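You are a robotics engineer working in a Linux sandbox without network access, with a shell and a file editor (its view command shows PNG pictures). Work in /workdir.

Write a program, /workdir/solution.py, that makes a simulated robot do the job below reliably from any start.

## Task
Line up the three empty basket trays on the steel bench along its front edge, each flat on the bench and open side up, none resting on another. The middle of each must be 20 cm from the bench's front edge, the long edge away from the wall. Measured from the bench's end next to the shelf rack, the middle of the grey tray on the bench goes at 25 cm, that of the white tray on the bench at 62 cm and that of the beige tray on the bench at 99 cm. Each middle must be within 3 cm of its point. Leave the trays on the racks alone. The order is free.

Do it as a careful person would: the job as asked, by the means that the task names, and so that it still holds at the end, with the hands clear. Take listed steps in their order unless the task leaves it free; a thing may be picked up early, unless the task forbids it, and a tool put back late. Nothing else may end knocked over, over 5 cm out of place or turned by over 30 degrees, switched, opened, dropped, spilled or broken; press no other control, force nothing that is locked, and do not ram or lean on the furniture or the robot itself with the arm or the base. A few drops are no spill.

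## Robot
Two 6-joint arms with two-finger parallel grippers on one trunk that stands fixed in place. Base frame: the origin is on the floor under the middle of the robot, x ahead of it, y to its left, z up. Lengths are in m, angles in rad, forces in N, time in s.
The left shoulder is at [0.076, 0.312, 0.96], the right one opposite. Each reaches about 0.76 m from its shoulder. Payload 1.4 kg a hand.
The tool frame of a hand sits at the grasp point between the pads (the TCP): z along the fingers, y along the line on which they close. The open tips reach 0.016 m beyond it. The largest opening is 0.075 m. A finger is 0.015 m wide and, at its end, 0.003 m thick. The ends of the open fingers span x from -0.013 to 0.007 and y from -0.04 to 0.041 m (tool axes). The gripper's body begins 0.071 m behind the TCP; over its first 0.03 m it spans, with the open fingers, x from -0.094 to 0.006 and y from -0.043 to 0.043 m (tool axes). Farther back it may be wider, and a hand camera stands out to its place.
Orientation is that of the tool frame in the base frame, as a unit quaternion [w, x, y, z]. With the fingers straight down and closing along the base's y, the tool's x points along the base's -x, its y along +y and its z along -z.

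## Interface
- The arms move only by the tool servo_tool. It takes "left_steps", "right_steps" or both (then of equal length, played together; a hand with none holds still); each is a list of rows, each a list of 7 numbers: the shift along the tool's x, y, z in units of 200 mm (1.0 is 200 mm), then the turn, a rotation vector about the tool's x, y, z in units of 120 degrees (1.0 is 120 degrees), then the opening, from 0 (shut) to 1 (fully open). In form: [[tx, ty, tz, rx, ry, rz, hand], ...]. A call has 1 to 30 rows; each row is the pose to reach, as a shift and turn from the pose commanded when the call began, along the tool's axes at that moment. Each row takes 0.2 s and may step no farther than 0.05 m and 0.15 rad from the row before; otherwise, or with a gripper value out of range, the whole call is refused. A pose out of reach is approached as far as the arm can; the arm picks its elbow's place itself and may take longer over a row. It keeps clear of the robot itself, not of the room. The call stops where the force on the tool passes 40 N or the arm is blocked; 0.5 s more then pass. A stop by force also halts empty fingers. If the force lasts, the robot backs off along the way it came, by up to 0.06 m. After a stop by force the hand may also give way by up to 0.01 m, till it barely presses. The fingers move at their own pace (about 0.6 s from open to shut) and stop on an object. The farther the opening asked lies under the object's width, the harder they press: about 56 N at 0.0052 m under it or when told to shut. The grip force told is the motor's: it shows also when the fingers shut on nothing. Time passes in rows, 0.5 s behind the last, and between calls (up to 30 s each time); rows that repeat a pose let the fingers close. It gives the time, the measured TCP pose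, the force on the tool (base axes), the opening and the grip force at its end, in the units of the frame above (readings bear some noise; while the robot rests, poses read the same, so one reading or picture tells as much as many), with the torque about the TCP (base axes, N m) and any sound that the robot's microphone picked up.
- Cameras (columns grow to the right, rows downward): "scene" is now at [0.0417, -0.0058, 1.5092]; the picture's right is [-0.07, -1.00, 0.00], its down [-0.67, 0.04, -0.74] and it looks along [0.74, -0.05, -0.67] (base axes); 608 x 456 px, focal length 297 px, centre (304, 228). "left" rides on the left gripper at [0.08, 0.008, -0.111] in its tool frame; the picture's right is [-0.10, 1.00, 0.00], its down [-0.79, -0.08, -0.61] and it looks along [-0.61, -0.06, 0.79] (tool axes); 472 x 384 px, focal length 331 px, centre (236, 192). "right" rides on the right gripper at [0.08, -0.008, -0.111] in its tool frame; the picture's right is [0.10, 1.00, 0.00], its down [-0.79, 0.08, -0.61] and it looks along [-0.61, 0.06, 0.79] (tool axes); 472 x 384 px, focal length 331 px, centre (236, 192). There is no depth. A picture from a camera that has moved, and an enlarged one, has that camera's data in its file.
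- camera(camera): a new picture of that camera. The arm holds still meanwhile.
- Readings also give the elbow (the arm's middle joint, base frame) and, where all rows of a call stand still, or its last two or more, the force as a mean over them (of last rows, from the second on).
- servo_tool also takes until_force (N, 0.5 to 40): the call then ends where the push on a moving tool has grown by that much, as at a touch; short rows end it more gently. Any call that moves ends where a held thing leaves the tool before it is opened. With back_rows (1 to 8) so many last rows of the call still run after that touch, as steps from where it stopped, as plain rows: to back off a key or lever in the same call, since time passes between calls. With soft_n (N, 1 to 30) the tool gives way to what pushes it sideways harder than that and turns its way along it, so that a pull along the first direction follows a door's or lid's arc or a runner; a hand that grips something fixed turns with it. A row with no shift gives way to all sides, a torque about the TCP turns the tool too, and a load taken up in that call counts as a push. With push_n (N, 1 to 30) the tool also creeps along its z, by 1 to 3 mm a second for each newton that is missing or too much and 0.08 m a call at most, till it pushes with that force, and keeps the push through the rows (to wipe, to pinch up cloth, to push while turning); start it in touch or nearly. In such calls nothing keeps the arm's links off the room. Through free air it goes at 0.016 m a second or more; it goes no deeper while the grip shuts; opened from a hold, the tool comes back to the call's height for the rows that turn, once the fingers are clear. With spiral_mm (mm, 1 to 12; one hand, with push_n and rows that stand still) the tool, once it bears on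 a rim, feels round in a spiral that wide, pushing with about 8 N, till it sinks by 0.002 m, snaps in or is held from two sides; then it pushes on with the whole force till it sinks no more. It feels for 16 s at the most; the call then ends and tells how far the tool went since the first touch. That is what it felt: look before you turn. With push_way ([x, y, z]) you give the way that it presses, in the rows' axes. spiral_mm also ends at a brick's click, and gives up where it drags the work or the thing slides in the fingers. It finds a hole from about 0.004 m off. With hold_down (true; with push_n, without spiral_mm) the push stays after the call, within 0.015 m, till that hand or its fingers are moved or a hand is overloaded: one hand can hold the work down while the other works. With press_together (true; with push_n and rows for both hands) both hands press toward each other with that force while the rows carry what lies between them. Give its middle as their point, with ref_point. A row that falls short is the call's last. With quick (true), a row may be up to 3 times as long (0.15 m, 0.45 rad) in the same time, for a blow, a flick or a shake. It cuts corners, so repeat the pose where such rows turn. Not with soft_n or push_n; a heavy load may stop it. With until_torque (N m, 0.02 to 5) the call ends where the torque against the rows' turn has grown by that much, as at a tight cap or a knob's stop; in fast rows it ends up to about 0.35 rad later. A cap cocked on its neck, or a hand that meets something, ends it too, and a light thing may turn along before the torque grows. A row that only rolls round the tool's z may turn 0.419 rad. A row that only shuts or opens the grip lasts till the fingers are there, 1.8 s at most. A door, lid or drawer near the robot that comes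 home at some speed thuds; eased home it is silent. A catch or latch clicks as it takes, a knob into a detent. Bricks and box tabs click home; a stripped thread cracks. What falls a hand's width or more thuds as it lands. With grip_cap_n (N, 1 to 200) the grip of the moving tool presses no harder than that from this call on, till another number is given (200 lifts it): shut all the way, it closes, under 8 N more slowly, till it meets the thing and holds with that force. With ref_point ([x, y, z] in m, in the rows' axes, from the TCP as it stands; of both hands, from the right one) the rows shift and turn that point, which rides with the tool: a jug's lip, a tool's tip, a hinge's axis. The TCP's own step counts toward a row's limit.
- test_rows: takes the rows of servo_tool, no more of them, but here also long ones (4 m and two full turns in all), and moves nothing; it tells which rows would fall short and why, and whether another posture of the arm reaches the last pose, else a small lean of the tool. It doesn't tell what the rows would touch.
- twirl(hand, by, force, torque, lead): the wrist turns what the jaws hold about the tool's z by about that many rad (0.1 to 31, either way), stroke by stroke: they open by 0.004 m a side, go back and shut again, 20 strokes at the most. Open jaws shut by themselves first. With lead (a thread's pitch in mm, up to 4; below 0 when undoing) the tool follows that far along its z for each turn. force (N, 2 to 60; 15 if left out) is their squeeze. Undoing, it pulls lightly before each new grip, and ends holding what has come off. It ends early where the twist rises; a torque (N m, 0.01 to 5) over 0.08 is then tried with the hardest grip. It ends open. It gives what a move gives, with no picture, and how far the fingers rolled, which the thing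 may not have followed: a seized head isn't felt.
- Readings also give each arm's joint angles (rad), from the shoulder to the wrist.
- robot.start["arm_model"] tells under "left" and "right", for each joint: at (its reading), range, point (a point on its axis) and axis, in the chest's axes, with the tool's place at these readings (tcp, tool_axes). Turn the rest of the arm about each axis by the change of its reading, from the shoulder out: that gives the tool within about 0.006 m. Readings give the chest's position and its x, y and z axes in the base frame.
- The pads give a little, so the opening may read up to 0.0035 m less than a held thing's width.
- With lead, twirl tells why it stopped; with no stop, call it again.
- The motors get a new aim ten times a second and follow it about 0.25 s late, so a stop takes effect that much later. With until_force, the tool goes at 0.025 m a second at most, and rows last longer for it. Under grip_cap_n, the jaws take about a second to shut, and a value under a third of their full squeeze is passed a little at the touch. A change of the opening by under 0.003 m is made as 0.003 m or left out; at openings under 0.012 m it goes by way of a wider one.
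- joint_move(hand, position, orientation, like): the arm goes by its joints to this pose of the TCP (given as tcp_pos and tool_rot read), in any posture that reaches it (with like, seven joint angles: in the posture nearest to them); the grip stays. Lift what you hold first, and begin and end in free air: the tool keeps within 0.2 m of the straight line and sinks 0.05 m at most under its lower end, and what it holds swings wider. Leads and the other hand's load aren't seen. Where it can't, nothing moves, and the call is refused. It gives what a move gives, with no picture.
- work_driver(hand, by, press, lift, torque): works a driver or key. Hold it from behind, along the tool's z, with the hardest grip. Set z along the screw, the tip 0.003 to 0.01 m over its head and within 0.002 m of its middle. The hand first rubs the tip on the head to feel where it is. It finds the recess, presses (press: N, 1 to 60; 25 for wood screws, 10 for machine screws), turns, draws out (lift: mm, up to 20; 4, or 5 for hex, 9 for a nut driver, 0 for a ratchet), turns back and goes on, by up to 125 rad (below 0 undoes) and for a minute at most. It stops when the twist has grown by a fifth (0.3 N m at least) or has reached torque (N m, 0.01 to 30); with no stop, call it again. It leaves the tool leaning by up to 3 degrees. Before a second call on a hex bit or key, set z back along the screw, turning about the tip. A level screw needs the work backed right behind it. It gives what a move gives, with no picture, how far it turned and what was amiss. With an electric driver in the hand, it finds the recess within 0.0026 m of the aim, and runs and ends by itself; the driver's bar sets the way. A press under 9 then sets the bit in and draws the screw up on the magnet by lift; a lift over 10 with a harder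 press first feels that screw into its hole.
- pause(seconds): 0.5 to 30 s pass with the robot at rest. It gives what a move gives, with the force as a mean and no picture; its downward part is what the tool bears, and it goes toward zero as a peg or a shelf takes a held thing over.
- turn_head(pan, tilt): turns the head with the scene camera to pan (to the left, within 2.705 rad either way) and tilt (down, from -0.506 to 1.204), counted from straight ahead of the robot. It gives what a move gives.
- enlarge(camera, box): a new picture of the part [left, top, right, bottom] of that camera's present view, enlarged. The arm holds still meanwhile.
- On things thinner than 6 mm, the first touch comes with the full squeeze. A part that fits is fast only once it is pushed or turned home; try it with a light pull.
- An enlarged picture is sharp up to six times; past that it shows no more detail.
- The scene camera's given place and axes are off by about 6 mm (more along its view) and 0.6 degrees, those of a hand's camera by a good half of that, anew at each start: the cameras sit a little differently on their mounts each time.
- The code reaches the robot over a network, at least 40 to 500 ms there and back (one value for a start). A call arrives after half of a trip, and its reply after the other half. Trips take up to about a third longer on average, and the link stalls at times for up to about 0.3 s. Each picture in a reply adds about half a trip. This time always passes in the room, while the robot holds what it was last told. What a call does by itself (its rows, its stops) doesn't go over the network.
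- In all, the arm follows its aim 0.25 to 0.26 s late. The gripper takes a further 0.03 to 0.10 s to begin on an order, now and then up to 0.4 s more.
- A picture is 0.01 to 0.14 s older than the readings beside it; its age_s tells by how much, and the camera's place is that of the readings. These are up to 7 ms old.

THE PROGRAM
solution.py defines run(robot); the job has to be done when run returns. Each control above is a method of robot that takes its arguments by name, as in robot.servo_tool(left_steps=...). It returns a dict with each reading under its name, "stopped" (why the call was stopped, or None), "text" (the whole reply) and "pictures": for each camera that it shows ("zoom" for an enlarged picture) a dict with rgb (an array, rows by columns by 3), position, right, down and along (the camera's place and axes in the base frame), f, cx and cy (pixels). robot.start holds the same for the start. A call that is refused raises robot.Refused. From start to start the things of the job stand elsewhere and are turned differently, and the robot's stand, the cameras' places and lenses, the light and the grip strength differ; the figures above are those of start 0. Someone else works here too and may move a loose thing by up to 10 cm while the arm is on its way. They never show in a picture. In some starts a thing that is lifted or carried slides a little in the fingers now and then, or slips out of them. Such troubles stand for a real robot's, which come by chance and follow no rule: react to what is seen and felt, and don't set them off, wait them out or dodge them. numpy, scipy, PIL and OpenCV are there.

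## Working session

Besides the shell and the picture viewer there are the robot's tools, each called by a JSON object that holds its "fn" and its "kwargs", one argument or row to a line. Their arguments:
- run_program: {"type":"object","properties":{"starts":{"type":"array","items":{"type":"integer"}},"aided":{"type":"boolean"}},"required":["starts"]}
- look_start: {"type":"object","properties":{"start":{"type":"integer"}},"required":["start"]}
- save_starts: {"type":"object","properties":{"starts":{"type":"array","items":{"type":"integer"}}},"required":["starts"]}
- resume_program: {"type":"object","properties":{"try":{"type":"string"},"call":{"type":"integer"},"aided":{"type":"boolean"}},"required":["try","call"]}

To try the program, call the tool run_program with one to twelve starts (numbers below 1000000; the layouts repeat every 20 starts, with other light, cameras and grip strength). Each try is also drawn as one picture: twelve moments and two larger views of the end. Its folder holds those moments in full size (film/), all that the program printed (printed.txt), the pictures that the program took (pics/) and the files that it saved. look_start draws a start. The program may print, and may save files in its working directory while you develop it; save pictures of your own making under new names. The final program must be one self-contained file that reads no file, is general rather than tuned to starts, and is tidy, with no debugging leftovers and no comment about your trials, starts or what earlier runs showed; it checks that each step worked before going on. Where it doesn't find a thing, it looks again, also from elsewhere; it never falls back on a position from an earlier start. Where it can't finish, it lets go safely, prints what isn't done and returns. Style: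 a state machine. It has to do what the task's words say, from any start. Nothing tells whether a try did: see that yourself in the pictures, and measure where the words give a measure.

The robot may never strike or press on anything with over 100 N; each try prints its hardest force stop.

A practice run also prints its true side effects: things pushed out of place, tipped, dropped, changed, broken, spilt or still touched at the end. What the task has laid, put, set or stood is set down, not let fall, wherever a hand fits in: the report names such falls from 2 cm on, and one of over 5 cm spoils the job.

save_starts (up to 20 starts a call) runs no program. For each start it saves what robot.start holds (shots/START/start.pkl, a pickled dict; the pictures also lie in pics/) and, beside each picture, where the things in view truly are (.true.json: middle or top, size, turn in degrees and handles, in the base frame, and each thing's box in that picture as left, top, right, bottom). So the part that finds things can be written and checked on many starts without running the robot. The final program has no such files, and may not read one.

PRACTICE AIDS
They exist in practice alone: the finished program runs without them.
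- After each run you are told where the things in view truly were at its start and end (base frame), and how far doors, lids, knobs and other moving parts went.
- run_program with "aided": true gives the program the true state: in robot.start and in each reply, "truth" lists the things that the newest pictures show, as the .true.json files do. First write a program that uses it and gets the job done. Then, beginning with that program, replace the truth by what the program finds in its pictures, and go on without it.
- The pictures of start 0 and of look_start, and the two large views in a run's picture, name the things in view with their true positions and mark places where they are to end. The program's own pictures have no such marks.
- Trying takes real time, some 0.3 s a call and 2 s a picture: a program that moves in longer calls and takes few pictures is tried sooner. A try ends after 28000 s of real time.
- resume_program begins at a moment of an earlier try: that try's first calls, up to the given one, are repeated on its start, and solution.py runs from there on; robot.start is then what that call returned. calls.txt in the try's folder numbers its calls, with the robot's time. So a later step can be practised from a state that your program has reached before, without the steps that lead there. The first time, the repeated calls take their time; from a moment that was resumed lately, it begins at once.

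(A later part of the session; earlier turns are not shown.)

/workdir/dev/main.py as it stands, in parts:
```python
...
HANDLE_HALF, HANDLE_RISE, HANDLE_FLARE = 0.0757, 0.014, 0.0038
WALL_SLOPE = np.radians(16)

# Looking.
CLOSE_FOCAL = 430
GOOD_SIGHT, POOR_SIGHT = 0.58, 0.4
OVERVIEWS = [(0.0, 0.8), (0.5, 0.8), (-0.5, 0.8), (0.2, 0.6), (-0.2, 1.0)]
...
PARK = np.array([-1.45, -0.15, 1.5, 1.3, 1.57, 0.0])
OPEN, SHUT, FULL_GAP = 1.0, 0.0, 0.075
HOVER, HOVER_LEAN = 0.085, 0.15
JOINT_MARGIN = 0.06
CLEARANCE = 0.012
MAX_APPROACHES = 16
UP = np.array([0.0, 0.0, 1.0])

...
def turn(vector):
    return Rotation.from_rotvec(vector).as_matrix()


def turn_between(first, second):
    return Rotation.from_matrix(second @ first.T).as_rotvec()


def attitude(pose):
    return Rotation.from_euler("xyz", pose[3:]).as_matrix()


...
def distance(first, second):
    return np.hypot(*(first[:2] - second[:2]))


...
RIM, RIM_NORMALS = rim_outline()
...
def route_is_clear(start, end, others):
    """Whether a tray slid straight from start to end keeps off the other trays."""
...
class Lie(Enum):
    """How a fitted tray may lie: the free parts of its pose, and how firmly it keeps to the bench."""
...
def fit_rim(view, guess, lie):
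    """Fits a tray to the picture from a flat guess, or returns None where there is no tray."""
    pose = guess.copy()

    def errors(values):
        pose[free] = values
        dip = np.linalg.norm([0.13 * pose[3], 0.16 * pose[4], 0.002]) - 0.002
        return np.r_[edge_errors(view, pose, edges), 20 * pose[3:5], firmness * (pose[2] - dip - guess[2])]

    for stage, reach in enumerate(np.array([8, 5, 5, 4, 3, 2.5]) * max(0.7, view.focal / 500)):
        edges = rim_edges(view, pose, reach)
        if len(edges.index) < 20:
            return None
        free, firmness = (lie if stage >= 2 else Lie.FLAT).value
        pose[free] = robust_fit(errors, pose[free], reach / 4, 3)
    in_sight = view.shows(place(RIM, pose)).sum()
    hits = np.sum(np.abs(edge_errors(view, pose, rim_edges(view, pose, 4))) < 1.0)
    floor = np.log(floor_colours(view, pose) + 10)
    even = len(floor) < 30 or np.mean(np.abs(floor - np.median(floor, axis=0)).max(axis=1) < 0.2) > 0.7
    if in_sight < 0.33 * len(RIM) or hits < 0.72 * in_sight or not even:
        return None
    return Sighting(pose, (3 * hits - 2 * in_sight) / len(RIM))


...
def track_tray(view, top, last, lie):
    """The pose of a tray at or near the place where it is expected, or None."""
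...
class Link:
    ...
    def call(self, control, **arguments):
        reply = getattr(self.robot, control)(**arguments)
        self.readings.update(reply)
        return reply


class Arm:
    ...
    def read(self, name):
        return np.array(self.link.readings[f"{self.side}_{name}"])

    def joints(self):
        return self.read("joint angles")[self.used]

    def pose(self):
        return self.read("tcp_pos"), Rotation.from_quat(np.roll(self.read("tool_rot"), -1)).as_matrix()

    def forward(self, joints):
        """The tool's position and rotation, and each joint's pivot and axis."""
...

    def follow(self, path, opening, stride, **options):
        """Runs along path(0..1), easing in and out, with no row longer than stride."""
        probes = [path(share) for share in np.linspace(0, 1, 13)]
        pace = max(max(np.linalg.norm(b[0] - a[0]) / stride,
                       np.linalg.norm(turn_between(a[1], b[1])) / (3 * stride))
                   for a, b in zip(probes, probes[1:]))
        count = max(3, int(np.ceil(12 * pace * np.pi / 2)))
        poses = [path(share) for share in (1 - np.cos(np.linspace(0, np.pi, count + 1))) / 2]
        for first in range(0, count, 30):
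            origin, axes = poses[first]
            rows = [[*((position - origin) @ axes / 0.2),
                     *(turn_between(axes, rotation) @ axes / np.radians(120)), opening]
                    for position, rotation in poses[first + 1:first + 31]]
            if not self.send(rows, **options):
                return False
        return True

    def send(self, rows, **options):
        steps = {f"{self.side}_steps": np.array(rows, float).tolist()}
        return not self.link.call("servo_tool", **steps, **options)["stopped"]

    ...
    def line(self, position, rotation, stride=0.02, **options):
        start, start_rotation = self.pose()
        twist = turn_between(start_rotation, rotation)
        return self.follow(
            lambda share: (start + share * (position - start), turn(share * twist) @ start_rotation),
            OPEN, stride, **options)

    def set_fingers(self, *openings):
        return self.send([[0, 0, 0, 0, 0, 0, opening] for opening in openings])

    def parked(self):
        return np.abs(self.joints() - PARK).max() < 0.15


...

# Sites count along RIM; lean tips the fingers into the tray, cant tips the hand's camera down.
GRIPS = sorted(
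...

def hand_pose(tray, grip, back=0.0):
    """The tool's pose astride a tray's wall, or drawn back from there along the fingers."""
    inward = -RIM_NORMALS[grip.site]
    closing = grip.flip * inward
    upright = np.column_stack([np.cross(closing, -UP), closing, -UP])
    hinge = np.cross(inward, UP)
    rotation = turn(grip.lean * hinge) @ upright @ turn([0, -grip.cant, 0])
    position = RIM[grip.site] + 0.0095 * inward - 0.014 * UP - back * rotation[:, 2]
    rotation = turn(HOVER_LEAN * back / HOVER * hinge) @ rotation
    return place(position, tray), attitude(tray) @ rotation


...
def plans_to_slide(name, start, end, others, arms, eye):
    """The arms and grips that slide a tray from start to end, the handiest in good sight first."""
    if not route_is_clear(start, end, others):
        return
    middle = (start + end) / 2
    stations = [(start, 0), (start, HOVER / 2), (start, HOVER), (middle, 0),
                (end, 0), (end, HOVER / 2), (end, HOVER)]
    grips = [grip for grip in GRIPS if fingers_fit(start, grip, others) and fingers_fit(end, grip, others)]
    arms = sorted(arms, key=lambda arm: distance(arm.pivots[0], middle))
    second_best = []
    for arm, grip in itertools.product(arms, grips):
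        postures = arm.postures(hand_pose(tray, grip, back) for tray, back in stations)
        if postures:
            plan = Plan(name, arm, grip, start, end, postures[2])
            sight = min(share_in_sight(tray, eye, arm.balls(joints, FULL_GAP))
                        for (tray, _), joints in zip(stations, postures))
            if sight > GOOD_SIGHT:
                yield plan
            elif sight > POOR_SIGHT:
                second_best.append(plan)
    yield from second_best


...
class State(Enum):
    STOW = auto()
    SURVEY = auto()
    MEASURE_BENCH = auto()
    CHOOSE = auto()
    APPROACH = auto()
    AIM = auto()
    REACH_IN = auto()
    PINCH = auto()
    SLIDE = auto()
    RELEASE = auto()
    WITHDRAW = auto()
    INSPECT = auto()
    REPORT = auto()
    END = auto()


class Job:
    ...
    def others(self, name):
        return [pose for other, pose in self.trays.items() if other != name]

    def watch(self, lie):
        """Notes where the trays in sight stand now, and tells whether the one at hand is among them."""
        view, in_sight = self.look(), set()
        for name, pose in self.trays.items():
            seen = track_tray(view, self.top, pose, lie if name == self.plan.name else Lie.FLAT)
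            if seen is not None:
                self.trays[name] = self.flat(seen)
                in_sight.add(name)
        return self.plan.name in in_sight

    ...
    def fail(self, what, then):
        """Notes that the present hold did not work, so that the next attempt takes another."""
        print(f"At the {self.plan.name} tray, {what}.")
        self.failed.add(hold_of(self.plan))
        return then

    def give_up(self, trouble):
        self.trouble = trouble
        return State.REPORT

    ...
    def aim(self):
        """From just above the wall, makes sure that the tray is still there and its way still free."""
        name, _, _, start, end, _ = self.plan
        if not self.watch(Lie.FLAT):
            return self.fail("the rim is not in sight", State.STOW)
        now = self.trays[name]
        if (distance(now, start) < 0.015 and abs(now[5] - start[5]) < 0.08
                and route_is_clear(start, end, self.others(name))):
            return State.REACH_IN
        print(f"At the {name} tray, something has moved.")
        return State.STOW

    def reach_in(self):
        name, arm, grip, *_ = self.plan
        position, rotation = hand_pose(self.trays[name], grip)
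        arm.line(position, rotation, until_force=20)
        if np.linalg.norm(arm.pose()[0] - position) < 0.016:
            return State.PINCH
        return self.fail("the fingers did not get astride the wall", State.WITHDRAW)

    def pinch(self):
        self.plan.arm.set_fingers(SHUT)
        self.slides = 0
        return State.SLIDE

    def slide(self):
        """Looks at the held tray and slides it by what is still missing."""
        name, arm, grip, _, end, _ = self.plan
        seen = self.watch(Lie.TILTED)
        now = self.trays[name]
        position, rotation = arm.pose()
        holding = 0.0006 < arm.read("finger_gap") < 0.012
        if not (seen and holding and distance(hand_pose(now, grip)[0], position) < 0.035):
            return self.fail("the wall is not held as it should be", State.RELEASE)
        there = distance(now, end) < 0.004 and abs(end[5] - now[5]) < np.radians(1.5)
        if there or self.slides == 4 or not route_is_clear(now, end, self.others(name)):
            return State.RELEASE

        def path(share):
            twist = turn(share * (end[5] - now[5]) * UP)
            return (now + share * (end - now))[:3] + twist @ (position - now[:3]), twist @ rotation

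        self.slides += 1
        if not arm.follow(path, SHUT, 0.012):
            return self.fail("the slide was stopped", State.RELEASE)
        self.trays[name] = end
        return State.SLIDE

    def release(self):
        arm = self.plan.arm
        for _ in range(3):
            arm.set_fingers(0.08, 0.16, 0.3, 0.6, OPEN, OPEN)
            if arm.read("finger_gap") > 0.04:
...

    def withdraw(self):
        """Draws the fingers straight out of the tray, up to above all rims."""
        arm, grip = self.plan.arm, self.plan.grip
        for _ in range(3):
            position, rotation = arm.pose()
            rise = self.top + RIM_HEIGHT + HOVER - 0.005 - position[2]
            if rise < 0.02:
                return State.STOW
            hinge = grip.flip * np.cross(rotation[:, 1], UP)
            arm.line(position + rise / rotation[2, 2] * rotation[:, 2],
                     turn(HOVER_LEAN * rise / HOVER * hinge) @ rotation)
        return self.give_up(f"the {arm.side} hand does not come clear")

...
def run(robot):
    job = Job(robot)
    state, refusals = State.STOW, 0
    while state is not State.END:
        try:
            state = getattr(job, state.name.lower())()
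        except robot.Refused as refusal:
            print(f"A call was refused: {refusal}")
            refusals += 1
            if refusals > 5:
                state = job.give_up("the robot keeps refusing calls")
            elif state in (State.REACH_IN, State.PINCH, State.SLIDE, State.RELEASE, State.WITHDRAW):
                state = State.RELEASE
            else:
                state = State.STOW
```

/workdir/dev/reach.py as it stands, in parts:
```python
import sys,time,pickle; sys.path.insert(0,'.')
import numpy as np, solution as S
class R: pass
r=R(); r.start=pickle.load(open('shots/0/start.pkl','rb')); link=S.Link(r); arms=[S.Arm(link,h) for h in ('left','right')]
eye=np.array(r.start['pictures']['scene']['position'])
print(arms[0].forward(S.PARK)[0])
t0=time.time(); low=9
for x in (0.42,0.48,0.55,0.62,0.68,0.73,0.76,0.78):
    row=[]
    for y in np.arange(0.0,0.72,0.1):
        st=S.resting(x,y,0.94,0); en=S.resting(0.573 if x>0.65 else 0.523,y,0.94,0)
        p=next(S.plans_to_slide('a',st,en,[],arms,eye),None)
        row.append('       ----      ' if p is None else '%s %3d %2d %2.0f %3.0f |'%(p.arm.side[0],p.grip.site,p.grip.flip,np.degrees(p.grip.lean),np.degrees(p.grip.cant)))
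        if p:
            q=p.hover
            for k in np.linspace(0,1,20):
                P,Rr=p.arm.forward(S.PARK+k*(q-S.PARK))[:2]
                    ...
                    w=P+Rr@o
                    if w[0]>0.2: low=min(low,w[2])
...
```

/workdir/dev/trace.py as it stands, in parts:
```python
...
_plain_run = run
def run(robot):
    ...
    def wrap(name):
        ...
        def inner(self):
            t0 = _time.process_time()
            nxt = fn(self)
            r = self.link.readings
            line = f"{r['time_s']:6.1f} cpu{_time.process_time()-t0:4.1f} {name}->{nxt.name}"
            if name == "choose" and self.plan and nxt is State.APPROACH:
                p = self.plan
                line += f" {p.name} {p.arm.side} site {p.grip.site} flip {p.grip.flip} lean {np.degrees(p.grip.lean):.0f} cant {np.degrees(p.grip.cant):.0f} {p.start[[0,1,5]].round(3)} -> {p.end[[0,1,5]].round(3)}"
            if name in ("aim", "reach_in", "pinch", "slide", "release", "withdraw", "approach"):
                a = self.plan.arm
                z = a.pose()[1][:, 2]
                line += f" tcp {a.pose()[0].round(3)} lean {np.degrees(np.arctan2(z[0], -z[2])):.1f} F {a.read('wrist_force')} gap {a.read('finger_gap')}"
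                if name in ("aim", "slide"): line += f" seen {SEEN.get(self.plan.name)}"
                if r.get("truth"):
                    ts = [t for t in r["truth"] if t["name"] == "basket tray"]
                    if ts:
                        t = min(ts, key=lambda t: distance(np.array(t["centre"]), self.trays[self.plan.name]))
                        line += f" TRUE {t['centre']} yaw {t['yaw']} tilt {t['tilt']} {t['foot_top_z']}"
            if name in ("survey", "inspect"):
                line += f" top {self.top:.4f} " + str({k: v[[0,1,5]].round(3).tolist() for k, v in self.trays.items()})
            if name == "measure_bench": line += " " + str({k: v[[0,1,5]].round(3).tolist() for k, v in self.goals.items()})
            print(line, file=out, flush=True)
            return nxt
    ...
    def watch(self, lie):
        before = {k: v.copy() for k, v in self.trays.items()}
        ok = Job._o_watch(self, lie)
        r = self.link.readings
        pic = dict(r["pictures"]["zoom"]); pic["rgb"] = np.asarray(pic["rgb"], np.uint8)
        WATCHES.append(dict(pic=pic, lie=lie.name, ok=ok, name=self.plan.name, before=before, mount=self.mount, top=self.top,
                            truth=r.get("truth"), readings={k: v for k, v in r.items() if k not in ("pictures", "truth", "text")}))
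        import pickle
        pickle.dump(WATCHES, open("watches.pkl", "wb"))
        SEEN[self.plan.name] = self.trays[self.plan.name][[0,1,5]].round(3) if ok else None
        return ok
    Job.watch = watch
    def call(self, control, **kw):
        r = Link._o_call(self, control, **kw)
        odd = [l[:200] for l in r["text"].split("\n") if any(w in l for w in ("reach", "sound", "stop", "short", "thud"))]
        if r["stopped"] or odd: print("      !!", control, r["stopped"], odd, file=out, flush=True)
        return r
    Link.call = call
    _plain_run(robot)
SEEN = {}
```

View /workdir/dev/pair.png

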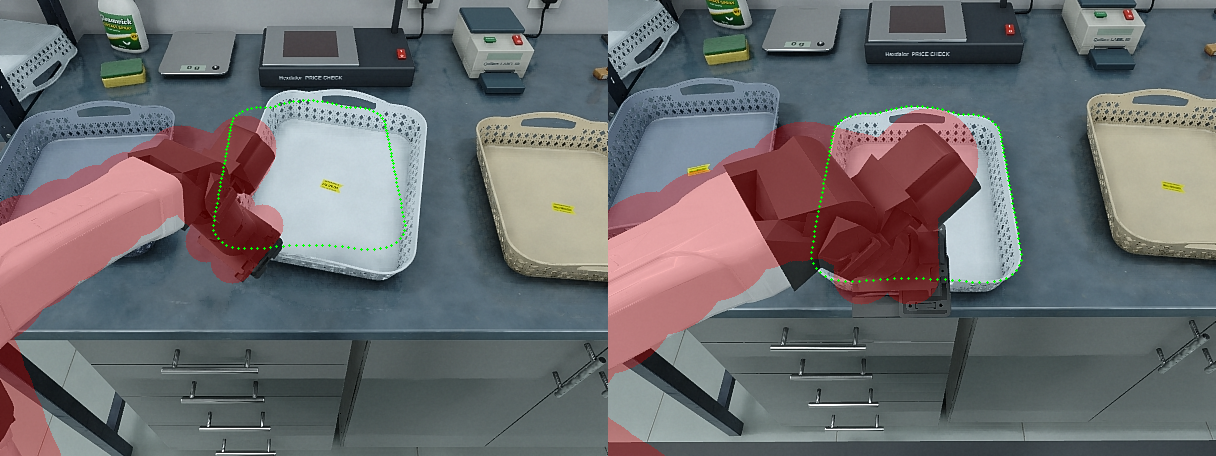

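```bash
cd /workdir && python - <<'E'
p='/workdir/dev/main.py'
s=open(p).read()
def rep(a,b):
    global s
    assert s.count(a)==1,(s.count(a),a)
    s=s.replace(a,b)
rep('even = len(floor) < 30 or','even = len(floor) < 80 or')
rep('GOOD_SIGHT, POOR_SIGHT = 0.58, 0.4','GOOD_SIGHT, POOR_SIGHT = 0.55, 0.4')
rep('WALL_SLOPE = np.radians(16)\n','')
rep('OPEN, SHUT, FULL_GAP = 1.0, 0.0, 0.075\n','OPEN, LOOSE, SHUT, FULL_GAP = 1.0, 0.25, 0.0, 0.075\n')
a=s.index('# Sites count along RIM'); b=s.index('def hand_pose(')
s=s[:a]+'''# Sites count along RIM; lean tips the fingers into the tray, at best a little less than its wall
# slopes, so that a pinch does not lift the far end; cant tips the hand's camera down.
GRIPS = sorted(
    itertools.starmap(Grip, itertools.product(
        (0, 4, -4, 7, -7), (1, -1), np.radians([14, 17, 21]), np.radians([0, 12, 24, -10]))),
    key=lambda grip: 0.04 * abs(grip.site) + 6 * grip.lean + 0.5 * abs(grip.cant))


'''+s[b:]
rep('''                second_best.append(plan)
    yield from second_best
''','''                second_best.append((sight, plan))
    for _, plan in sorted(second_best, key=lambda entry: -entry[0]):
        yield plan
''')
rep('''    REACH_IN = auto()
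    PINCH = auto()
    SLIDE = auto()
''','''    REACH_IN = auto()
    CHECK = auto()
    PINCH = auto()
    SLIDE = auto()
    LOOSEN = auto()
''')
rep('''    def watch(self, lie):''','''    def watch(self):''')
rep('''track_tray(view, self.top, pose, lie if name == self.plan.name else Lie.FLAT)''','''track_tray(view, self.top, pose, Lie.FLAT)''')
rep('self.watch(Lie.FLAT)','self.watch()')
a=s.index('    def reach_in(self):'); b=s.index('    def withdraw(self):')
s=s[:a]+'''    def reach_in(self):
        name, arm, grip, *_ = self.plan
        self.slides = 0
        position, rotation = hand_pose(self.trays[name], grip)
        arm.line(position, rotation, until_force=20)
        if np.linalg.norm(arm.pose()[0] - position) < 0.016:
            return State.CHECK
        return self.fail("the fingers did not get astride the wall", State.WITHDRAW)

    def check(self):
        """Measures the tray while its wall stands loose between the fingers."""
        name, arm, grip, _, end, _ = self.plan
        if not self.watch():
            return self.fail("the rim is not in sight", State.RELEASE)
        now = self.trays[name]
        if distance(hand_pose(now, grip)[0], arm.pose()[0]) > 0.03:
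            return self.fail("the wall is not where the fingers are", State.RELEASE)
        there = distance(now, end) < 0.005 and abs(end[5] - now[5]) < np.radians(2)
        if there or self.slides == MAX_SLIDES or not route_is_clear(now, end, self.others(name)):
            return State.RELEASE
        return State.PINCH

    def pinch(self):
        arm = self.plan.arm
        arm.set_fingers(SHUT)
        if 0.0006 < arm.read("finger_gap") < 0.005:
            return State.SLIDE
        return self.fail("the fingers do not hold the wall", State.RELEASE)

    def slide(self):
        """Slides the tray by what is still missing."""
        name, arm, _, _, end, _ = self.plan
        now = self.trays[name]
        position, rotation = arm.pose()

        def path(share):
            twist = turn(share * (end[5] - now[5]) * UP)
            return (now + share * (end - now))[:3] + twist @ (position - now[:3]), twist @ rotation

        self.slides += 1
        done = arm.follow(path, SHUT, 0.012)
        self.trays[name] = end if done else (now + end) / 2
        return State.LOOSEN if done else self.fail("the slide was stopped", State.RELEASE)

    def loosen(self):
        return State.CHECK if self.plan.arm.ease_open(LOOSE) else State.RELEASE

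    def release(self):
        arm = self.plan.arm
        if any(arm.ease_open(OPEN) for _ in range(3)):
            return State.WITHDRAW
        return self.give_up(f"the {arm.side} hand does not open")

'''+s[b:]
rep('''    def parked(self):''','''    def ease_open(self, opening):
        """Opens the fingers slowly at first, so that what they hold settles; tells whether they opened."""
        now = self.read("finger_gap") / FULL_GAP
        self.set_fingers(*[step for step in (0.08, 0.16, 0.3, 0.6) if now < step < opening], opening, opening)
        return self.read("finger_gap") > 0.6 * opening * FULL_GAP

    def parked(self):''')
rep('MAX_APPROACHES = 16\n','MAX_APPROACHES, MAX_SLIDES = 16, 3\n')
rep('''            elif state in (State.REACH_IN, State.PINCH, State.SLIDE, State.RELEASE, State.WITHDRAW):''','''            elif State.REACH_IN.value <= state.value <= State.WITHDRAW.value:''')
open(p,'w').write(s)

p='/workdir/dev/trace.py'
s=open(p).read()
rep('def watch(self, lie):','def watch(self):')
rep('Job._o_watch(self, lie)','Job._o_watch(self)')
rep('lie=lie.name','lie="FLAT"')
rep('("aim", "reach_in", "pinch", "slide", "release", "withdraw", "approach")','("aim", "reach_in", "check", "loosen", "pinch", "slide", "release", "withdraw", "approach")')
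rep('if name in ("aim", "slide")','if name in ("aim", "check")')
rep('''    _plain_run(robot)
''','''    _plain_run(robot)
    for side in ("left", "right"):
        r = robot.servo_tool(**{side + "_steps": [[0, 0, 0, 0, 0, 0, 0]]})
        print("empty", side, r[side + "_finger_gap"], file=out, flush=True)
''')
open(p,'w').write(s)
E
cat dev/main.py dev/trace.py > solution.py && python dev/reach.py
cat > dev/tilts.py <<'E'
import sys,re,glob
for f in sorted(glob.glob(sys.argv[1])):
    out=[];cur=None;em=[];fm=0
    for l in open(f):
        m=re.search(r'APPROACH (\w+) (\w+) site (\S+) flip (\S+) lean (\S+) cant (\S+)',l)
        if m: cur=[m[1][0]+m[2][0]+' '+'/'.join(m.groups()[2:]),[]]; out.append(cur)
        m=re.search(r'(pinch|slide)->.* tilt (\d+)',l)
        if m: cur[1].append(m[2])
        m=re.search(r' F \[([^]]*)\]',l)
        if m: fm=max(fm,sum(float(x)**2 for x in m[1].split())**.5)
        if l.startswith('empty'): em.append(l.split()[-1])
    print(f[5:17],' | '.join(a+' t'+''.join(b) for a,b in out),'F%.0f'%fm,*em)
E
```

```text
[0.09402444 0.57899044 1.10072714]
0.42 l  -7  1 14   0 | l  -4  1 14   0 | l   0 -1 14 -10 | l   4 -1 14   0 | l   0  1 14 -10 | l   0 -1 14  12 | l   0 -1 14  12 | l   0 -1 14  24 |
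0.48 l  -7  1 14   0 | l  -4  1 14   0 | l   0 -1 14   0 | l   0  1 14   0 | l   0  1 14   0 | l   0 -1 14   0 | l   0 -1 14  12 | l   0 -1 14  24 |
0.55 l  -4  1 14  24 | l   0  1 14  24 | l   0 -1 14   0 | l   0  1 14   0 | l   0  1 14   0 | l   0 -1 14   0 | l   0 -1 14  12 | l   0 -1 14  24 |
0.62 l  -4  1 14  24 | l   0  1 14  24 | l   0 -1 14   0 | l   0  1 14   0 | l   0  1 14   0 | l   0 -1 14   0 | l   0 -1 14  12 | l   4 -1 14  24 |
0.68 l  -7  1 14  24 | l   0 -1 14 -10 | l   0 -1 14   0 | l   0  1 14   0 | l   0  1 14   0 | l   0  1 14 -10 | l   0 -1 14  24 | l   7 -1 17  24 |
0.73 l  -7  1 17  24 | l   0 -1 14 -10 | l   0 -1 14   0 | l   0 -1 14   0 | l   0  1 14   0 | l   0  1 14 -10 | l   7 -1 17  24 |        ----      
0.76        ----       l  -4 -1 17 -10 | l   0 -1 17 -10 | l   0 -1 17   0 | l   0 -1 17  24 | l   0  1 21 -10 |        ----              ----      
0.78        ----       l  -4 -1 21 -10 | l   0 -1 21   0 | l   0 -1 21   0 | l   0  1 21   0 | l   7 -1 21  24 |        ----              ----      
lowest 1.0263185766747778 7.161366939544678
```

{"fn": "run_program", "kwargs": {
  "starts": [9,15,17,19,6,10,12,7,1,18],
  "aided": true
}}

```text
start 9: the program ran to its end; ended at 143 s after 82 calls; force stops 0; side effects: none; picture: runs/008_start9/film.png
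truly, at the start (base frame, m): basket tray middle [0.629, 0.372, 0.978], turned 5.0 degrees; stocking bench top top [0.823, -0.177, 0.94], turned -90.0 degrees; basket tray middle [0.662, -0.367, 0.978], turned -5.0 degrees; basket tray middle [0.674, 0.037, 0.978], turned 0.0 degrees; top drawer unit drawer middle [0.625, 0.22, 0.753], slid to 0.0 (shut 0.0, open 0.465)
truly, at the end (base frame, m): basket tray middle [0.569, 0.414, 0.978], turned -1.0 degrees; stocking bench top top [0.823, -0.177, 0.94], turned -90.0 degrees; basket tray middle [0.571, -0.322, 0.978], turned 0.0 degrees; basket tray middle [0.57, 0.046, 0.978], turned 0.0 degrees
truly, parts that move: top drawer unit drawer slides from 0 (shut) to 465 (open) mm: 0 at the start, 0 to 0 on the way, 0 at the end; second drawer unit drawer slides from 0 (shut) to 465 (open) mm: 0 at the start, 0 to 0 on the way, 0 at the end
Done: the grey tray is 0.3 cm from its place.
Done: the white tray is 0.2 cm from its place.
Done: the beige tray is 0.1 cm from its place.

start 15: the program ran to its end; ended at 178 s after 109 calls; force stops 0; side effects: none; picture: runs/008_start15/film.png
truly, at the start (base frame, m): basket tray middle [0.602, 0.451, 0.978], turned 5.0 degrees; stocking bench top top [0.773, -0.227, 0.94], turned -90.0 degrees; basket tray middle [0.599, -0.391, 0.978], turned -5.0 degrees; basket tray middle [0.593, 0.003, 0.978], turned 0.0 degrees
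truly, at the end (base frame, m): basket tray middle [0.521, 0.368, 0.978], turned 0.0 degrees; stocking bench top top [0.773, -0.227, 0.94], turned -90.0 degrees; basket tray middle [0.518, -0.369, 0.978], turned 1.0 degrees; basket tray middle [0.518, 0.007, 0.978], turned 1.0 degrees
truly, parts that move: top drawer unit drawer slides from 0 (shut) to 465 (open) mm: 0 at the start, 0 to 0 on the way, 0 at the end
Done: the grey tray is 0.0 cm from its place.
Done: the white tray is 0.7 cm from its place.
Done: the beige tray is 0.3 cm from its place.

start 17: the program ran to its end; ended at 524 s after 300 calls; force stops 0; side effects: none; picture: runs/008_start17/film.png
truly, at the start (base frame, m): basket tray middle [0.602, 0.394, 0.978], turned 5.0 degrees; stocking bench top top [0.773, -0.227, 0.94], turned -90.0 degrees; basket tray middle [0.563, -0.458, 0.978], turned -5.0 degrees; basket tray middle [0.601, -0.003, 0.978], turned 0.0 degrees
truly, at the end (base frame, m): basket tray middle [0.519, 0.367, 0.978], turned 0.0 degrees; stocking bench top top [0.773, -0.227, 0.94], turned -90.0 degrees; basket tray middle [0.544, -0.371, 0.978], turned 0.0 degrees; basket tray middle [0.517, -0.001, 0.978], turned 0.0 degrees
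truly, parts that move: top drawer unit drawer slides from 0 (shut) to 465 (open) mm: 0 at the start, 0 to 0 on the way, 0 at the end
Stopped early: too many attempts.
Done: the grey tray is 0.2 cm from its place.
Done: the white tray is 0.2 cm from its place.
Done: the beige tray is 2.4 cm from its place.

start 19: the program ran to its end; ended at 163 s after 86 calls; force stops 0; side effects: none; picture: runs/008_start19/film.png
truly, at the start (base frame, m): basket tray middle [0.652, 0.343, 0.978], turned 5.0 degrees; stocking bench top top [0.823, -0.277, 0.94], turned -90.0 degrees; basket tray middle [0.66, -0.423, 0.978], turned -5.0 degrees; basket tray middle [0.649, -0.031, 0.978], turned 0.0 degrees
truly, at the end (base frame, m): basket tray middle [0.566, 0.322, 0.978], turned 0.0 degrees; stocking bench top top [0.823, -0.277, 0.94], turned -90.0 degrees; basket tray middle [0.573, -0.421, 0.978], turned 2.0 degrees; basket tray middle [0.567, -0.049, 0.978], turned 0.0 degrees
truly, parts that move: top drawer unit drawer slides from 0 (shut) to 465 (open) mm: 0 at the start, 0 to 0 on the way, 0 at the end
Done: the grey tray is 0.6 cm from its place.
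Done: the white tray is 0.3 cm from its place.
Done: the beige tray is 0.3 cm from its place.

start 6: the program ran to its end; ended at 134 s after 82 calls; force stops 0; side effects: none; picture: runs/008_start6/film.png
truly, at the start (base frame, m): basket tray middle [0.625, 0.413, 0.978], turned 5.0 degrees; stocking bench top top [0.823, -0.277, 0.94], turned -90.0 degrees; basket tray middle [0.666, -0.374, 0.978], turned -5.0 degrees; basket tray middle [0.644, -0.037, 0.978], turned 0.0 degrees
truly, at the end (base frame, m): basket tray middle [0.568, 0.321, 0.978], turned 0.0 degrees; stocking bench top top [0.823, -0.277, 0.94], turned -90.0 degrees; basket tray middle [0.569, -0.422, 0.978], turned 1.0 degrees; basket tray middle [0.571, -0.052, 0.978], turned -1.0 degrees
truly, parts that move: top drawer unit drawer slides from 0 (shut) to 465 (open) mm: 0 at the start, 0 to 0 on the way, 0 at the end
Done: the grey tray is 0.4 cm from its place.
Done: the white tray is 0.3 cm from its place.
Done: the beige tray is 0.6 cm from its place.

start 10: the program ran to its end; ended at 144 s after 80 calls; force stops 0; side effects: none; picture: runs/008_start10/film.png
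truly, at the start (base frame, m): basket tray middle [0.582, 0.175, 0.978], turned 5.0 degrees; stocking bench top top [0.773, -0.377, 0.94], turned -90.0 degrees; basket tray middle [0.548, -0.604, 0.978], turned -5.0 degrees; basket tray middle [0.592, -0.162, 0.978], turned 0.0 degrees
truly, at the end (base frame, m): basket tray middle [0.52, 0.217, 0.978], turned 0.0 degrees; stocking bench top top [0.773, -0.377, 0.94], turned -90.0 degrees; basket tray middle [0.522, -0.521, 0.978], turned 0.0 degrees; basket tray middle [0.516, -0.145, 0.978], turned 1.0 degrees
truly, parts that move: top drawer unit drawer slides from 0 (shut) to 465 (open) mm: 0 at the start, 0 to 0 on the way, 0 at the end
Done: the grey tray is 0.2 cm from its place.
Done: the white tray is 0.6 cm from its place.
Done: the beige tray is 0.5 cm from its place.

start 12: the program ran to its end; ended at 146 s after 88 calls; force stops 0; side effects: none; picture: runs/008_start12/film.png
truly, at the start (base frame, m): basket tray middle [0.597, 0.316, 0.978], turned 5.0 degrees; stocking bench top top [0.773, -0.327, 0.94], turned -90.0 degrees; basket tray middle [0.601, -0.554, 0.978], turned -5.0 degrees; basket tray middle [0.618, -0.108, 0.978], turned 0.0 degrees
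truly, at the end (base frame, m): basket tray middle [0.521, 0.269, 0.978], turned 0.0 degrees; stocking bench top top [0.773, -0.327, 0.94], turned -90.0 degrees; basket tray middle [0.52, -0.469, 0.978], turned 0.0 degrees; basket tray middle [0.52, -0.097, 0.978], turned 0.0 degrees
truly, parts that move: top drawer unit drawer slides from 0 (shut) to 465 (open) mm: 0 at the start, 0 to 0 on the way, 0 at the end
Done: the grey tray is 0.1 cm from its place.
Done: the white tray is 0.3 cm from its place.
Done: the beige tray is 0.1 cm from its place.

start 7: the program ran to its end; ended at 147 s after 92 calls; force stops 0; side effects: none; picture: runs/008_start7/film.png
truly, at the start (base frame, m): basket tray middle [0.56, 0.334, 0.978], turned 5.0 degrees; stocking bench top top [0.773, -0.327, 0.94], turned -90.0 degrees; basket tray middle [0.601, -0.476, 0.978], turned -5.0 degrees; basket tray middle [0.621, -0.097, 0.978], turned 0.0 degrees
truly, at the end (base frame, m): basket tray middle [0.519, 0.273, 0.978], turned 1.0 degrees; stocking bench top top [0.773, -0.327, 0.94], turned -90.0 degrees; basket tray middle [0.519, -0.463, 0.978], turned 1.0 degrees; basket tray middle [0.516, -0.098, 0.978], turned 0.0 degrees
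truly, parts that move: top drawer unit drawer slides from 0 (shut) to 465 (open) mm: 0 at the start, 0 to 0 on the way, 0 at the end
Done: the grey tray is 0.5 cm from its place.
Done: the white tray is 0.4 cm from its place.
Done: the beige tray is 0.5 cm from its place.

start 1: the program ran to its end; ended at 151 s after 92 calls; force stops 0; side effects: none; picture: runs/008_start1/film.png
truly, at the start (base frame, m): basket tray middle [0.58, 0.311, 0.978], turned 5.0 degrees; stocking bench top top [0.773, -0.377, 0.94], turned -90.0 degrees; basket tray middle [0.601, -0.557, 0.978], turned -5.0 degrees; basket tray middle [0.624, -0.133, 0.978], turned 0.0 degrees
truly, at the end (base frame, m): basket tray middle [0.517, 0.211, 0.978], turned -2.0 degrees; stocking bench top top [0.773, -0.377, 0.94], turned -90.0 degrees; basket tray middle [0.518, -0.513, 0.978], turned 1.0 degrees; basket tray middle [0.519, -0.143, 0.978], turned 1.0 degrees
truly, parts that move: top drawer unit drawer slides from 0 (shut) to 465 (open) mm: 0 at the start, 0 to 0 on the way, 0 at the end; second drawer unit drawer slides from 0 (shut) to 465 (open) mm: 0 at the start, 0 to 0 on the way, 0 at the end
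Done: the grey tray is 0.9 cm from its place.
Done: the white tray is 0.7 cm from its place.
Done: the beige tray is 0.6 cm from its place.

start 18: the program ran to its end; ended at 155 s after 105 calls; force stops 0; side effects: none; picture: runs/008_start18/film.png
truly, at the start (base frame, m): basket tray middle [0.554, 0.287, 0.978], turned 5.0 degrees; stocking bench top top [0.773, -0.377, 0.94], turned -90.0 degrees; basket tray middle [0.606, -0.471, 0.978], turned -5.0 degrees; basket tray middle [0.597, -0.129, 0.978], turned 0.0 degrees
truly, at the end (base frame, m): basket tray middle [0.518, 0.221, 0.978], turned 0.0 degrees; stocking bench top top [0.773, -0.377, 0.94], turned -90.0 degrees; basket tray middle [0.517, -0.521, 0.978], turned 0.0 degrees; basket tray middle [0.515, -0.15, 0.978], turned -1.0 degrees
truly, parts that move: top drawer unit drawer slides from 0 (shut) to 465 (open) mm: 0 at the start, 0 to 0 on the way, 0 at the end; second drawer unit drawer slides from 0 (shut) to 465 (open) mm: 0 at the start, 0 to 0 on the way, 0 at the end
Done: the grey tray is 0.3 cm from its place.
Done: the white tray is 0.6 cm from its place.
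Done: the beige tray is 0.6 cm from its place.
```

```bash
cd /workdir && python dev/tilts.py 'runs/008_*/trace.txt' | cut -c1-260; grep -A34 -m1 "APPROACH beige" runs/008_start17/trace.txt | grep -v "stow->\|withdraw->\|approach->" | sed 's/cpu *[0-9.]* //' | cut -c1-200
```

```text
008_start1/t wr 0/1/14/-10 t011111 | br 0/1/14/12 t100000 | gl 0/-1/14/0 t110101 F8 0.0 0.0
008_start10/ gl 0/-1/14/0 t0100 | wr 0/1/14/-10 t010000 | br 0/1/14/12 t00 F6 0.0 0.0
008_start12/ wr 0/-1/14/24 t0000 | br 0/1/14/0 t0000 | gl 0/1/14/0 t110100 F6 0.0 0.0
008_start15/ wr 4/-1/14/24 t000000 | br 0/1/14/0 t11 | br 0/1/14/0 t111111 | gl 0/1/14/0 t0000 F6 0.0 0.0
008_start17/ wl -4/1/14/24 t1222 | gl 0/1/14/0 t0000 | br 0/1/14/0 t12 | br 0/1/14/0 t11 | br 0/1/14/0 t11 | br 0/1/14/0 t11 | br 0/1/14/0 t21 | br 0/1/14/0 t11 | br 0/1/14/0 t11 | br 0/1/14/0 t11 | br 0/1/14/0 t21 | br 0/1/14/0 t21 | br 0/1/14/0 t21 | br 0/1/
008_start18/ br 0/1/14/0 t10 | br 0/1/14/0 t000000 | wr 0/1/14/-10 t110011 | gl 0/-1/14/0 t0100 F8 0.0 0.0
008_start19/ br 0/1/14/0 t0000 | wr 4/1/14/-10 t0000 | gl 0/1/14/0 t000000 F7 0.0 0.0
008_start6/t br 0/1/14/0 t0000 | wr 4/1/14/-10 t0100 | gl 0/1/14/0 t0000 F8 0.0 0.0
008_start7/t br 0/1/14/0 t000100 | gl 0/1/14/0 t0000 | wr 0/-1/14/24 t010000 F8 0.0 0.0
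008_start9/t gl 0/1/14/0 t0000 | wl -4/-1/14/-10 t0000 | br 0/1/14/0 t1100 F6 0.0 0.0
 112.5 choose->APPROACH beige right site 0 flip 1 lean 14 cant 0 [ 0.565 -0.455 -0.092] -> [ 0.523 -0.368  0.004]
 117.4 aim->REACH_IN tcp [ 0.37  -0.438  1.078] lean 22.2 F [-3.   2.6 -4.1] gap 0.0749 seen [ 0.566 -0.455 -0.103] TRUE [0.563, -0.458, 0.978] yaw -5.0 tilt 0 [0.94, 1.016]
 122.1 reach_in->CHECK tcp [ 0.394 -0.436  1.001] lean 14.8 F [-1.5  0.1  0.9] gap 0.0749 TRUE [0.563, -0.458, 0.978] yaw -5.0 tilt 0 [0.94, 1.016]
 122.1 check->PINCH tcp [ 0.394 -0.436  1.001] lean 14.8 F [-1.5  0.1  0.9] gap 0.0749 seen [ 0.566 -0.455 -0.103] TRUE [0.563, -0.458, 0.978] yaw -5.0 tilt 0 [0.94, 1.016]
 124.0 pinch->SLIDE tcp [ 0.407 -0.44   1.008] lean 18.3 F [ 2.7 -2.5  2.1] gap 0.0022 TRUE [0.578, -0.463, 0.982] yaw -5.0 tilt 1 [0.939, 1.024]
 127.0 slide->LOOSEN tcp [ 0.368 -0.372  1.009] lean 18.1 F [ 3.  -2.7  2.4] gap 0.0022 TRUE [0.541, -0.388, 0.982] yaw -2.0 tilt 2 [0.939, 1.025]
      !! servo_tool None ["right hand out of reach, approached as far as the arm can: row 1 (row 1: the arm can't take that pose from this posture; short by 0.0 m and 0.07 rad)"]
 128.8 loosen->RELEASE tcp [ 0.371 -0.373  1.01 ] lean 18.9 F [ 2.6 -0.3  0.5] gap 0.006 TRUE [0.544, -0.388, 0.978] yaw -2.0 tilt 0 [0.94, 1.016]
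 131.0 release->WITHDRAW tcp [ 0.369 -0.372  1.009] lean 18.2 F [-0.1  0.3 -0.5] gap 0.0749 TRUE [0.544, -0.388, 0.978] yaw -2.0 tilt 0 [0.94, 1.016]
 142.6 inspect->CHOOSE top 0.9389 {'grey': [0.518, 0.371, 0.006], 'white': [0.519, 0.002, 0.006], 'beige': [0.547, -0.387, -0.033]}
 142.6 choose->APPROACH beige right site 0 flip 1 lean 14 cant 0 [ 0.547 -0.387 -0.033] -> [ 0.523 -0.368  0.004]
 147.7 aim->REACH_IN tcp [ 0.349 -0.381  1.081] lean 22.5 F [ 0.9 -1.4  2.3] gap 0.0749 seen [ 0.547 -0.387 -0.034] TRUE [0.544, -0.388, 0.978] yaw -2.0 tilt 0 [0.94, 1.016]
 152.5 reach_in->CHECK tcp [ 0.374 -0.378  0.995] lean 14.1 F [-2.3  0.8  0.1] gap 0.0749 TRUE [0.544, -0.388, 0.978] yaw -2.0 tilt 0 [0.94, 1.016]
 152.5 check->PINCH tcp [ 0.374 -0.378  0.995] lean 14.1 F [-2.3  0.8  0.1] gap 0.0749 seen [ 0.547 -0.387 -0.033] TRUE [0.544, -0.388, 0.978] yaw -2.0 tilt 0 [0.94, 1.016]
 154.6 pinch->SLIDE tcp [ 0.388 -0.38   1.004] lean 18.5 F [-0.7 -0.4  2.6] gap 0.0024 TRUE [0.559, -0.391, 0.982] yaw -2.0 tilt 1 [0.939, 1.025]
 156.1 slide->LOOSEN tcp [ 0.369 -0.372  1.004] lean 18.6 F [ 2.7 -2.4  2.6] gap 0.0024 TRUE [0.542, -0.381, 0.982] yaw -2.0 tilt 1 [0.939, 1.025]
      !! servo_tool None ["right hand out of reach, approached as far as the arm can: row 1 (row 1: the arm can't take that pose from this posture; short by 0.0 m and 0.087 rad)"]
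 158.0 loosen->RELEASE tcp [ 0.372 -0.372  1.006] lean 19.2 F [-0.8  0.3  0. ] gap 0.0062 TRUE [0.544, -0.382, 0.978] yaw -2.0 tilt 0 [0.94, 1.016]
 160.3 release->WITHDRAW tcp [ 0.372 -0.373  1.006] lean 19.2 F [-0.1  0.4 -0.8] gap 0.0749 TRUE [0.544, -0.382, 0.978] yaw -2.0 tilt 0 [0.94, 1.016]
 171.9 inspect->CHOOSE top 0.9389 {'grey': [0.518, 0.371, 0.006], 'white': [0.519, 0.002, 0.007], 'beige': [0.547, -0.381, -0.029]}
 171.9 choose->APPROACH beige right site 0 flip 1 lean 14 cant 0 [ 0.547 -0.381 -0.029] -> [ 0.523 -0.368  0.004]
 177.0 aim->REACH_IN tcp [ 0.35  -0.377  1.08 ] lean 22.6 F [-1.7  0.5 -0.1] gap 0.0749 seen [ 0.547 -0.38  -0.028] TRUE [0.544, -0.382, 0.978] yaw -2.0 tilt 0 [0.94, 1.016]
 181.8 reach_in->CHECK tcp [ 0.374 -0.372  0.999] lean 14.5 F [ 0.  -0.4  1. ] gap 0.0749 TRUE [0.544, -0.382, 0.978] yaw -2.0 tilt 0 [0.94, 1.016]
 181.8 check->PINCH tcp [ 0.374 -0.372  0.999] lean 14.5 F [ 0.  -0.4  1. ] gap 0.0749 seen [ 0.547 -0.38  -0.028] TRUE [0.544, -0.382, 0.978] yaw -2.0 tilt 0 [0.94, 1.016]
 183.7 pinch->SLIDE tcp [ 0.388 -0.375  1.007] lean 18.4 F [-1.2 -1.2  0.1] gap 0.0022 TRUE [0.56, -0.384, 0.982] yaw -2.0 tilt 1 [0.939, 1.024]
 185.2 slide->LOOSEN tcp [ 0.369 -0.369  1.006] lean 18.3 F [ 4.2 -1.   2.4] gap 0.0022 TRUE [0.543, -0.374, 0.981] yaw -1.0 tilt 1 [0.94, 1.022]
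      !! servo_tool None ["right hand out of reach, approached as far as the arm can: row 1 (row 1: the arm can't take that pose from this posture; short by 0.0 m and 0.087 rad)"]
 186.8 loosen->RELEASE tcp [ 0.372 -0.369  1.006] lean 18.8 F [-1.5  0.4 -1.4] gap 0.006 TRUE [0.545, -0.375, 0.978] yaw -1.0 tilt 0 [0.94, 1.016]
```

```bash
cd /workdir && grep -h '!!' runs/008_start*/trace.txt | cut -c1-260 | sed 's/[0-9.]* rad//' | sort | uniq -c | sort -rn | head; grep -c '!!' runs/008_start*/trace.txt; awk '$2>110 && $2<132' runs/008_start17/calls.txt; python - <<'E'
import pickle,numpy as np
for w in pickle.load(open('runs/008_start17/watches.pkl','rb'))[8:14]:
    r=w['readings']; print(w['name'],r['time_s'],r['right_joint angles'],r['right_tcp_pos'],r['right_elbow'])
print(np.round(r['arm_model']['right']['range'],3).tolist())
E
```

```text
     16       !! servo_tool None ["right hand out of reach, approached as far as the arm can: row 1 (row 1: the arm can't take that pose from this posture; short by 0.0 m and )"]
runs/008_start1/trace.txt:0
runs/008_start10/trace.txt:0
runs/008_start12/trace.txt:0
runs/008_start15/trace.txt:1
runs/008_start17/trace.txt:14
runs/008_start18/trace.txt:1
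runs/008_start19/trace.txt:0
runs/008_start6/trace.txt:0
runs/008_start7/trace.txt:0
runs/008_start9/trace.txt:0
57 110.4 s turn_head
58 110.7 s enlarge
59 112.5 s turn_head
60 112.8 s enlarge
61 114.3 s turn_head
62 117.4 s servo_tool
63 117.7 s enlarge
64 122.1 s servo_tool
65 122.4 s enlarge
66 124.0 s servo_tool
67 127.0 s servo_tool
68 128.8 s servo_tool
69 131.0 s servo_tool
beige 117.4 [-0.62, 0.051, 0.0, 1.445, 1.297, 1.391, 1.079] [0.3704, -0.4379, 1.0776] [0.0868, -0.3191, 1.224]
beige 122.1 [-0.552, 0.183, 0.0, 1.574, 1.154, 1.45, 1.133] [0.3939, -0.4357, 1.0009] [0.1179, -0.3358, 1.2199]
beige 147.7 [-0.494, -0.113, 0.0, 1.595, 1.3, 1.408, 1.138] [0.3493, -0.3807, 1.0806] [0.0511, -0.295, 1.2219]
beige 152.5 [-0.424, 0.04, 0.0, 1.752, 1.127, 1.463, 1.189] [0.374, -0.3777, 0.9953] [0.088, -0.3128, 1.224]
beige 177.0 [-0.482, -0.115, 0.0, 1.597, 1.299, 1.41, 1.147] [0.3505, -0.3773, 1.0805] [0.0509, -0.295, 1.222]
beige 181.8 [-0.408, 0.026, 0.0, 1.752, 1.131, 1.464, 1.199] [0.3744, -0.3723, 0.9993] [0.0851, -0.3108, 1.2242]
[[-2.583, 3.019], [-1.536, 2.059], [0.0, 0.0], [0.035, 3.054], [-1.536, 1.536], [0.035, 3.107], [-2.059, 2.059]]
```

```bash
cd /workdir && python - <<'E'
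p='/workdir/dev/main.py'
s=open(p).read()
def rep(a,b):
    global s
    assert s.count(a)==1,(s.count(a),a)
    s=s.replace(a,b)
rep('np.radians([14, 17, 21])','np.radians([15, 18, 21])')
rep('''# Sites count along RIM; lean tips the fingers into the tray, at best a little less than its wall
# slopes, so that a pinch does not lift the far end; cant tips the hand's camera down.
''','''# Sites count along RIM; lean tips the fingers into the tray, at best as far as its wall slopes;
# cant tips the hand's camera down.
''')
a=s.index('    def follow(self'); b=s.index('    def parked(self):')
s=s[:a]+'''    def send(self, start, poses, opening, **options):
        """Moves the arm's aim through the poses, taking start for where it aims now."""
        origin, axes = start
        rows = [[*((position - origin) @ axes / 0.2),
                 *(turn_between(axes, rotation) @ axes / np.radians(120)), opening]
                for position, rotation in poses]
        steps = {f"{self.side}_steps": np.array(rows).tolist()}
        return not self.link.call("servo_tool", **steps, **options)["stopped"]

    def follow(self, path, opening, stride, **options):
        """Runs along path(0..1), easing in and out, with no row longer than stride."""
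        probes = [path(share) for share in np.linspace(0, 1, 13)]
        pace = max(max(np.linalg.norm(b[0] - a[0]) / stride,
                       np.linalg.norm(turn_between(a[1], b[1])) / (3 * stride))
                   for a, b in zip(probes, probes[1:]))
        count = max(3, int(np.ceil(12 * pace * np.pi / 2)))
        poses = [path(share) for share in (1 - np.cos(np.linspace(0, np.pi, count + 1))) / 2]
        return all(self.send(poses[first], poses[first + 1:first + 31], opening, **options)
                   for first in range(0, count, 30))

    def swing(self, joints):
        start = self.joints()
        return self.follow(lambda share: self.forward(start + share * (joints - start))[:2], OPEN, 0.044)

    def line(self, position, rotation, **options):
        return self.follow(straight(self.pose(), (position, rotation)), OPEN, 0.02, **options)

    def set_fingers(self, *openings):
        rows = [[0.0] * 6 + [opening] for opening in openings]
        self.link.call("servo_tool", **{f"{self.side}_steps": rows})

    def shut(self):
        """Shuts the fingers, gives way to what they hold and returns the level shift that this makes."""
        before = self.pose()
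        self.set_fingers(SHUT)
        position, rotation = self.pose()
        shift = (position - before[0]) * [1, 1, 0]
        if np.linalg.norm(turn_between(before[1], rotation)) > 0.025:
            self.follow(straight(before, (before[0] + shift, rotation)), SHUT, 0.04)
        return shift

    def ease_open(self, opening):
        """Opens the fingers slowly at first, so that what they hold settles; tells whether they opened."""
        for _ in range(6):
            now = self.read("finger_gap") / FULL_GAP
            if now > 0.8 * opening:
                return True
            steps = [step for step in (0.08, 0.16, 0.3, 0.6) if now + 0.04 < step < opening]
            self.set_fingers(*steps, opening, opening)
        return False

'''+s[b:]
rep('''def attitude(pose):''','''def straight(start, end):
    """The straight path(0..1) between two tool poses, each a position and a rotation."""
    twist = turn_between(start[1], end[1])
    return lambda share: (start[0] + share * (end[0] - start[0]), turn(share * twist) @ start[1])


def attitude(pose):''')
rep('''        there = distance(now, end) < 0.005 and abs(end[5] - now[5]) < np.radians(2)
        if there or self.slides == MAX_SLIDES or not route_is_clear(now, end, self.others(name)):
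            return State.RELEASE
        return State.PINCH
''','''        slack = 1 if self.slides < 2 else 2
        if distance(now, end) < 0.005 * slack and abs(end[5] - now[5]) < np.radians(2) * slack:
            return State.RELEASE
        if self.slides == MAX_SLIDES or not route_is_clear(now, end, self.others(name)):
            return self.fail("this hold does not bring it to its place", State.RELEASE)
        return State.PINCH
''')
rep('''        arm = self.plan.arm
        arm.set_fingers(SHUT)
        if 0.0006''','''        name, arm, *_ = self.plan
        self.trays[name] = self.trays[name] + np.r_[arm.shut(), 0, 0, 0]
        if 0.0006''')
rep('''        return State.CHECK if self.plan.arm.ease_open(LOOSE) else State.RELEASE
''','''        if self.plan.arm.ease_open(LOOSE):
            return State.CHECK
        return self.fail("the fingers did not loosen", State.RELEASE)
''')
rep('if any(arm.ease_open(OPEN) for _ in range(3)):','if arm.ease_open(OPEN):')
rep('MAX_APPROACHES, MAX_SLIDES = 16, 3','MAX_APPROACHES, MAX_SLIDES = 16, 4')
open(p,'w').write(s)
E
cat dev/main.py dev/trace.py > solution.py && python dev/reach.py | tail -4
```

```text
0.73 l  -7  1 18  24 | l   0 -1 15 -10 | l   0 -1 15   0 | l   0 -1 15   0 | l   0  1 15   0 | l   0  1 15 -10 | l   7 -1 18  24 |        ----      
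0.76        ----       l  -4 -1 18 -10 | l   0 -1 18   0 | l   0 -1 18   0 | l   0  1 18   0 | l   4 -1 18  24 |        ----              ----      
0.78        ----       l  -4 -1 21 -10 | l   0 -1 21   0 | l   0 -1 21   0 | l   0  1 21   0 | l   7 -1 21  24 |        ----              ----      
lowest 1.0263185766747778 7.338046073913574
```

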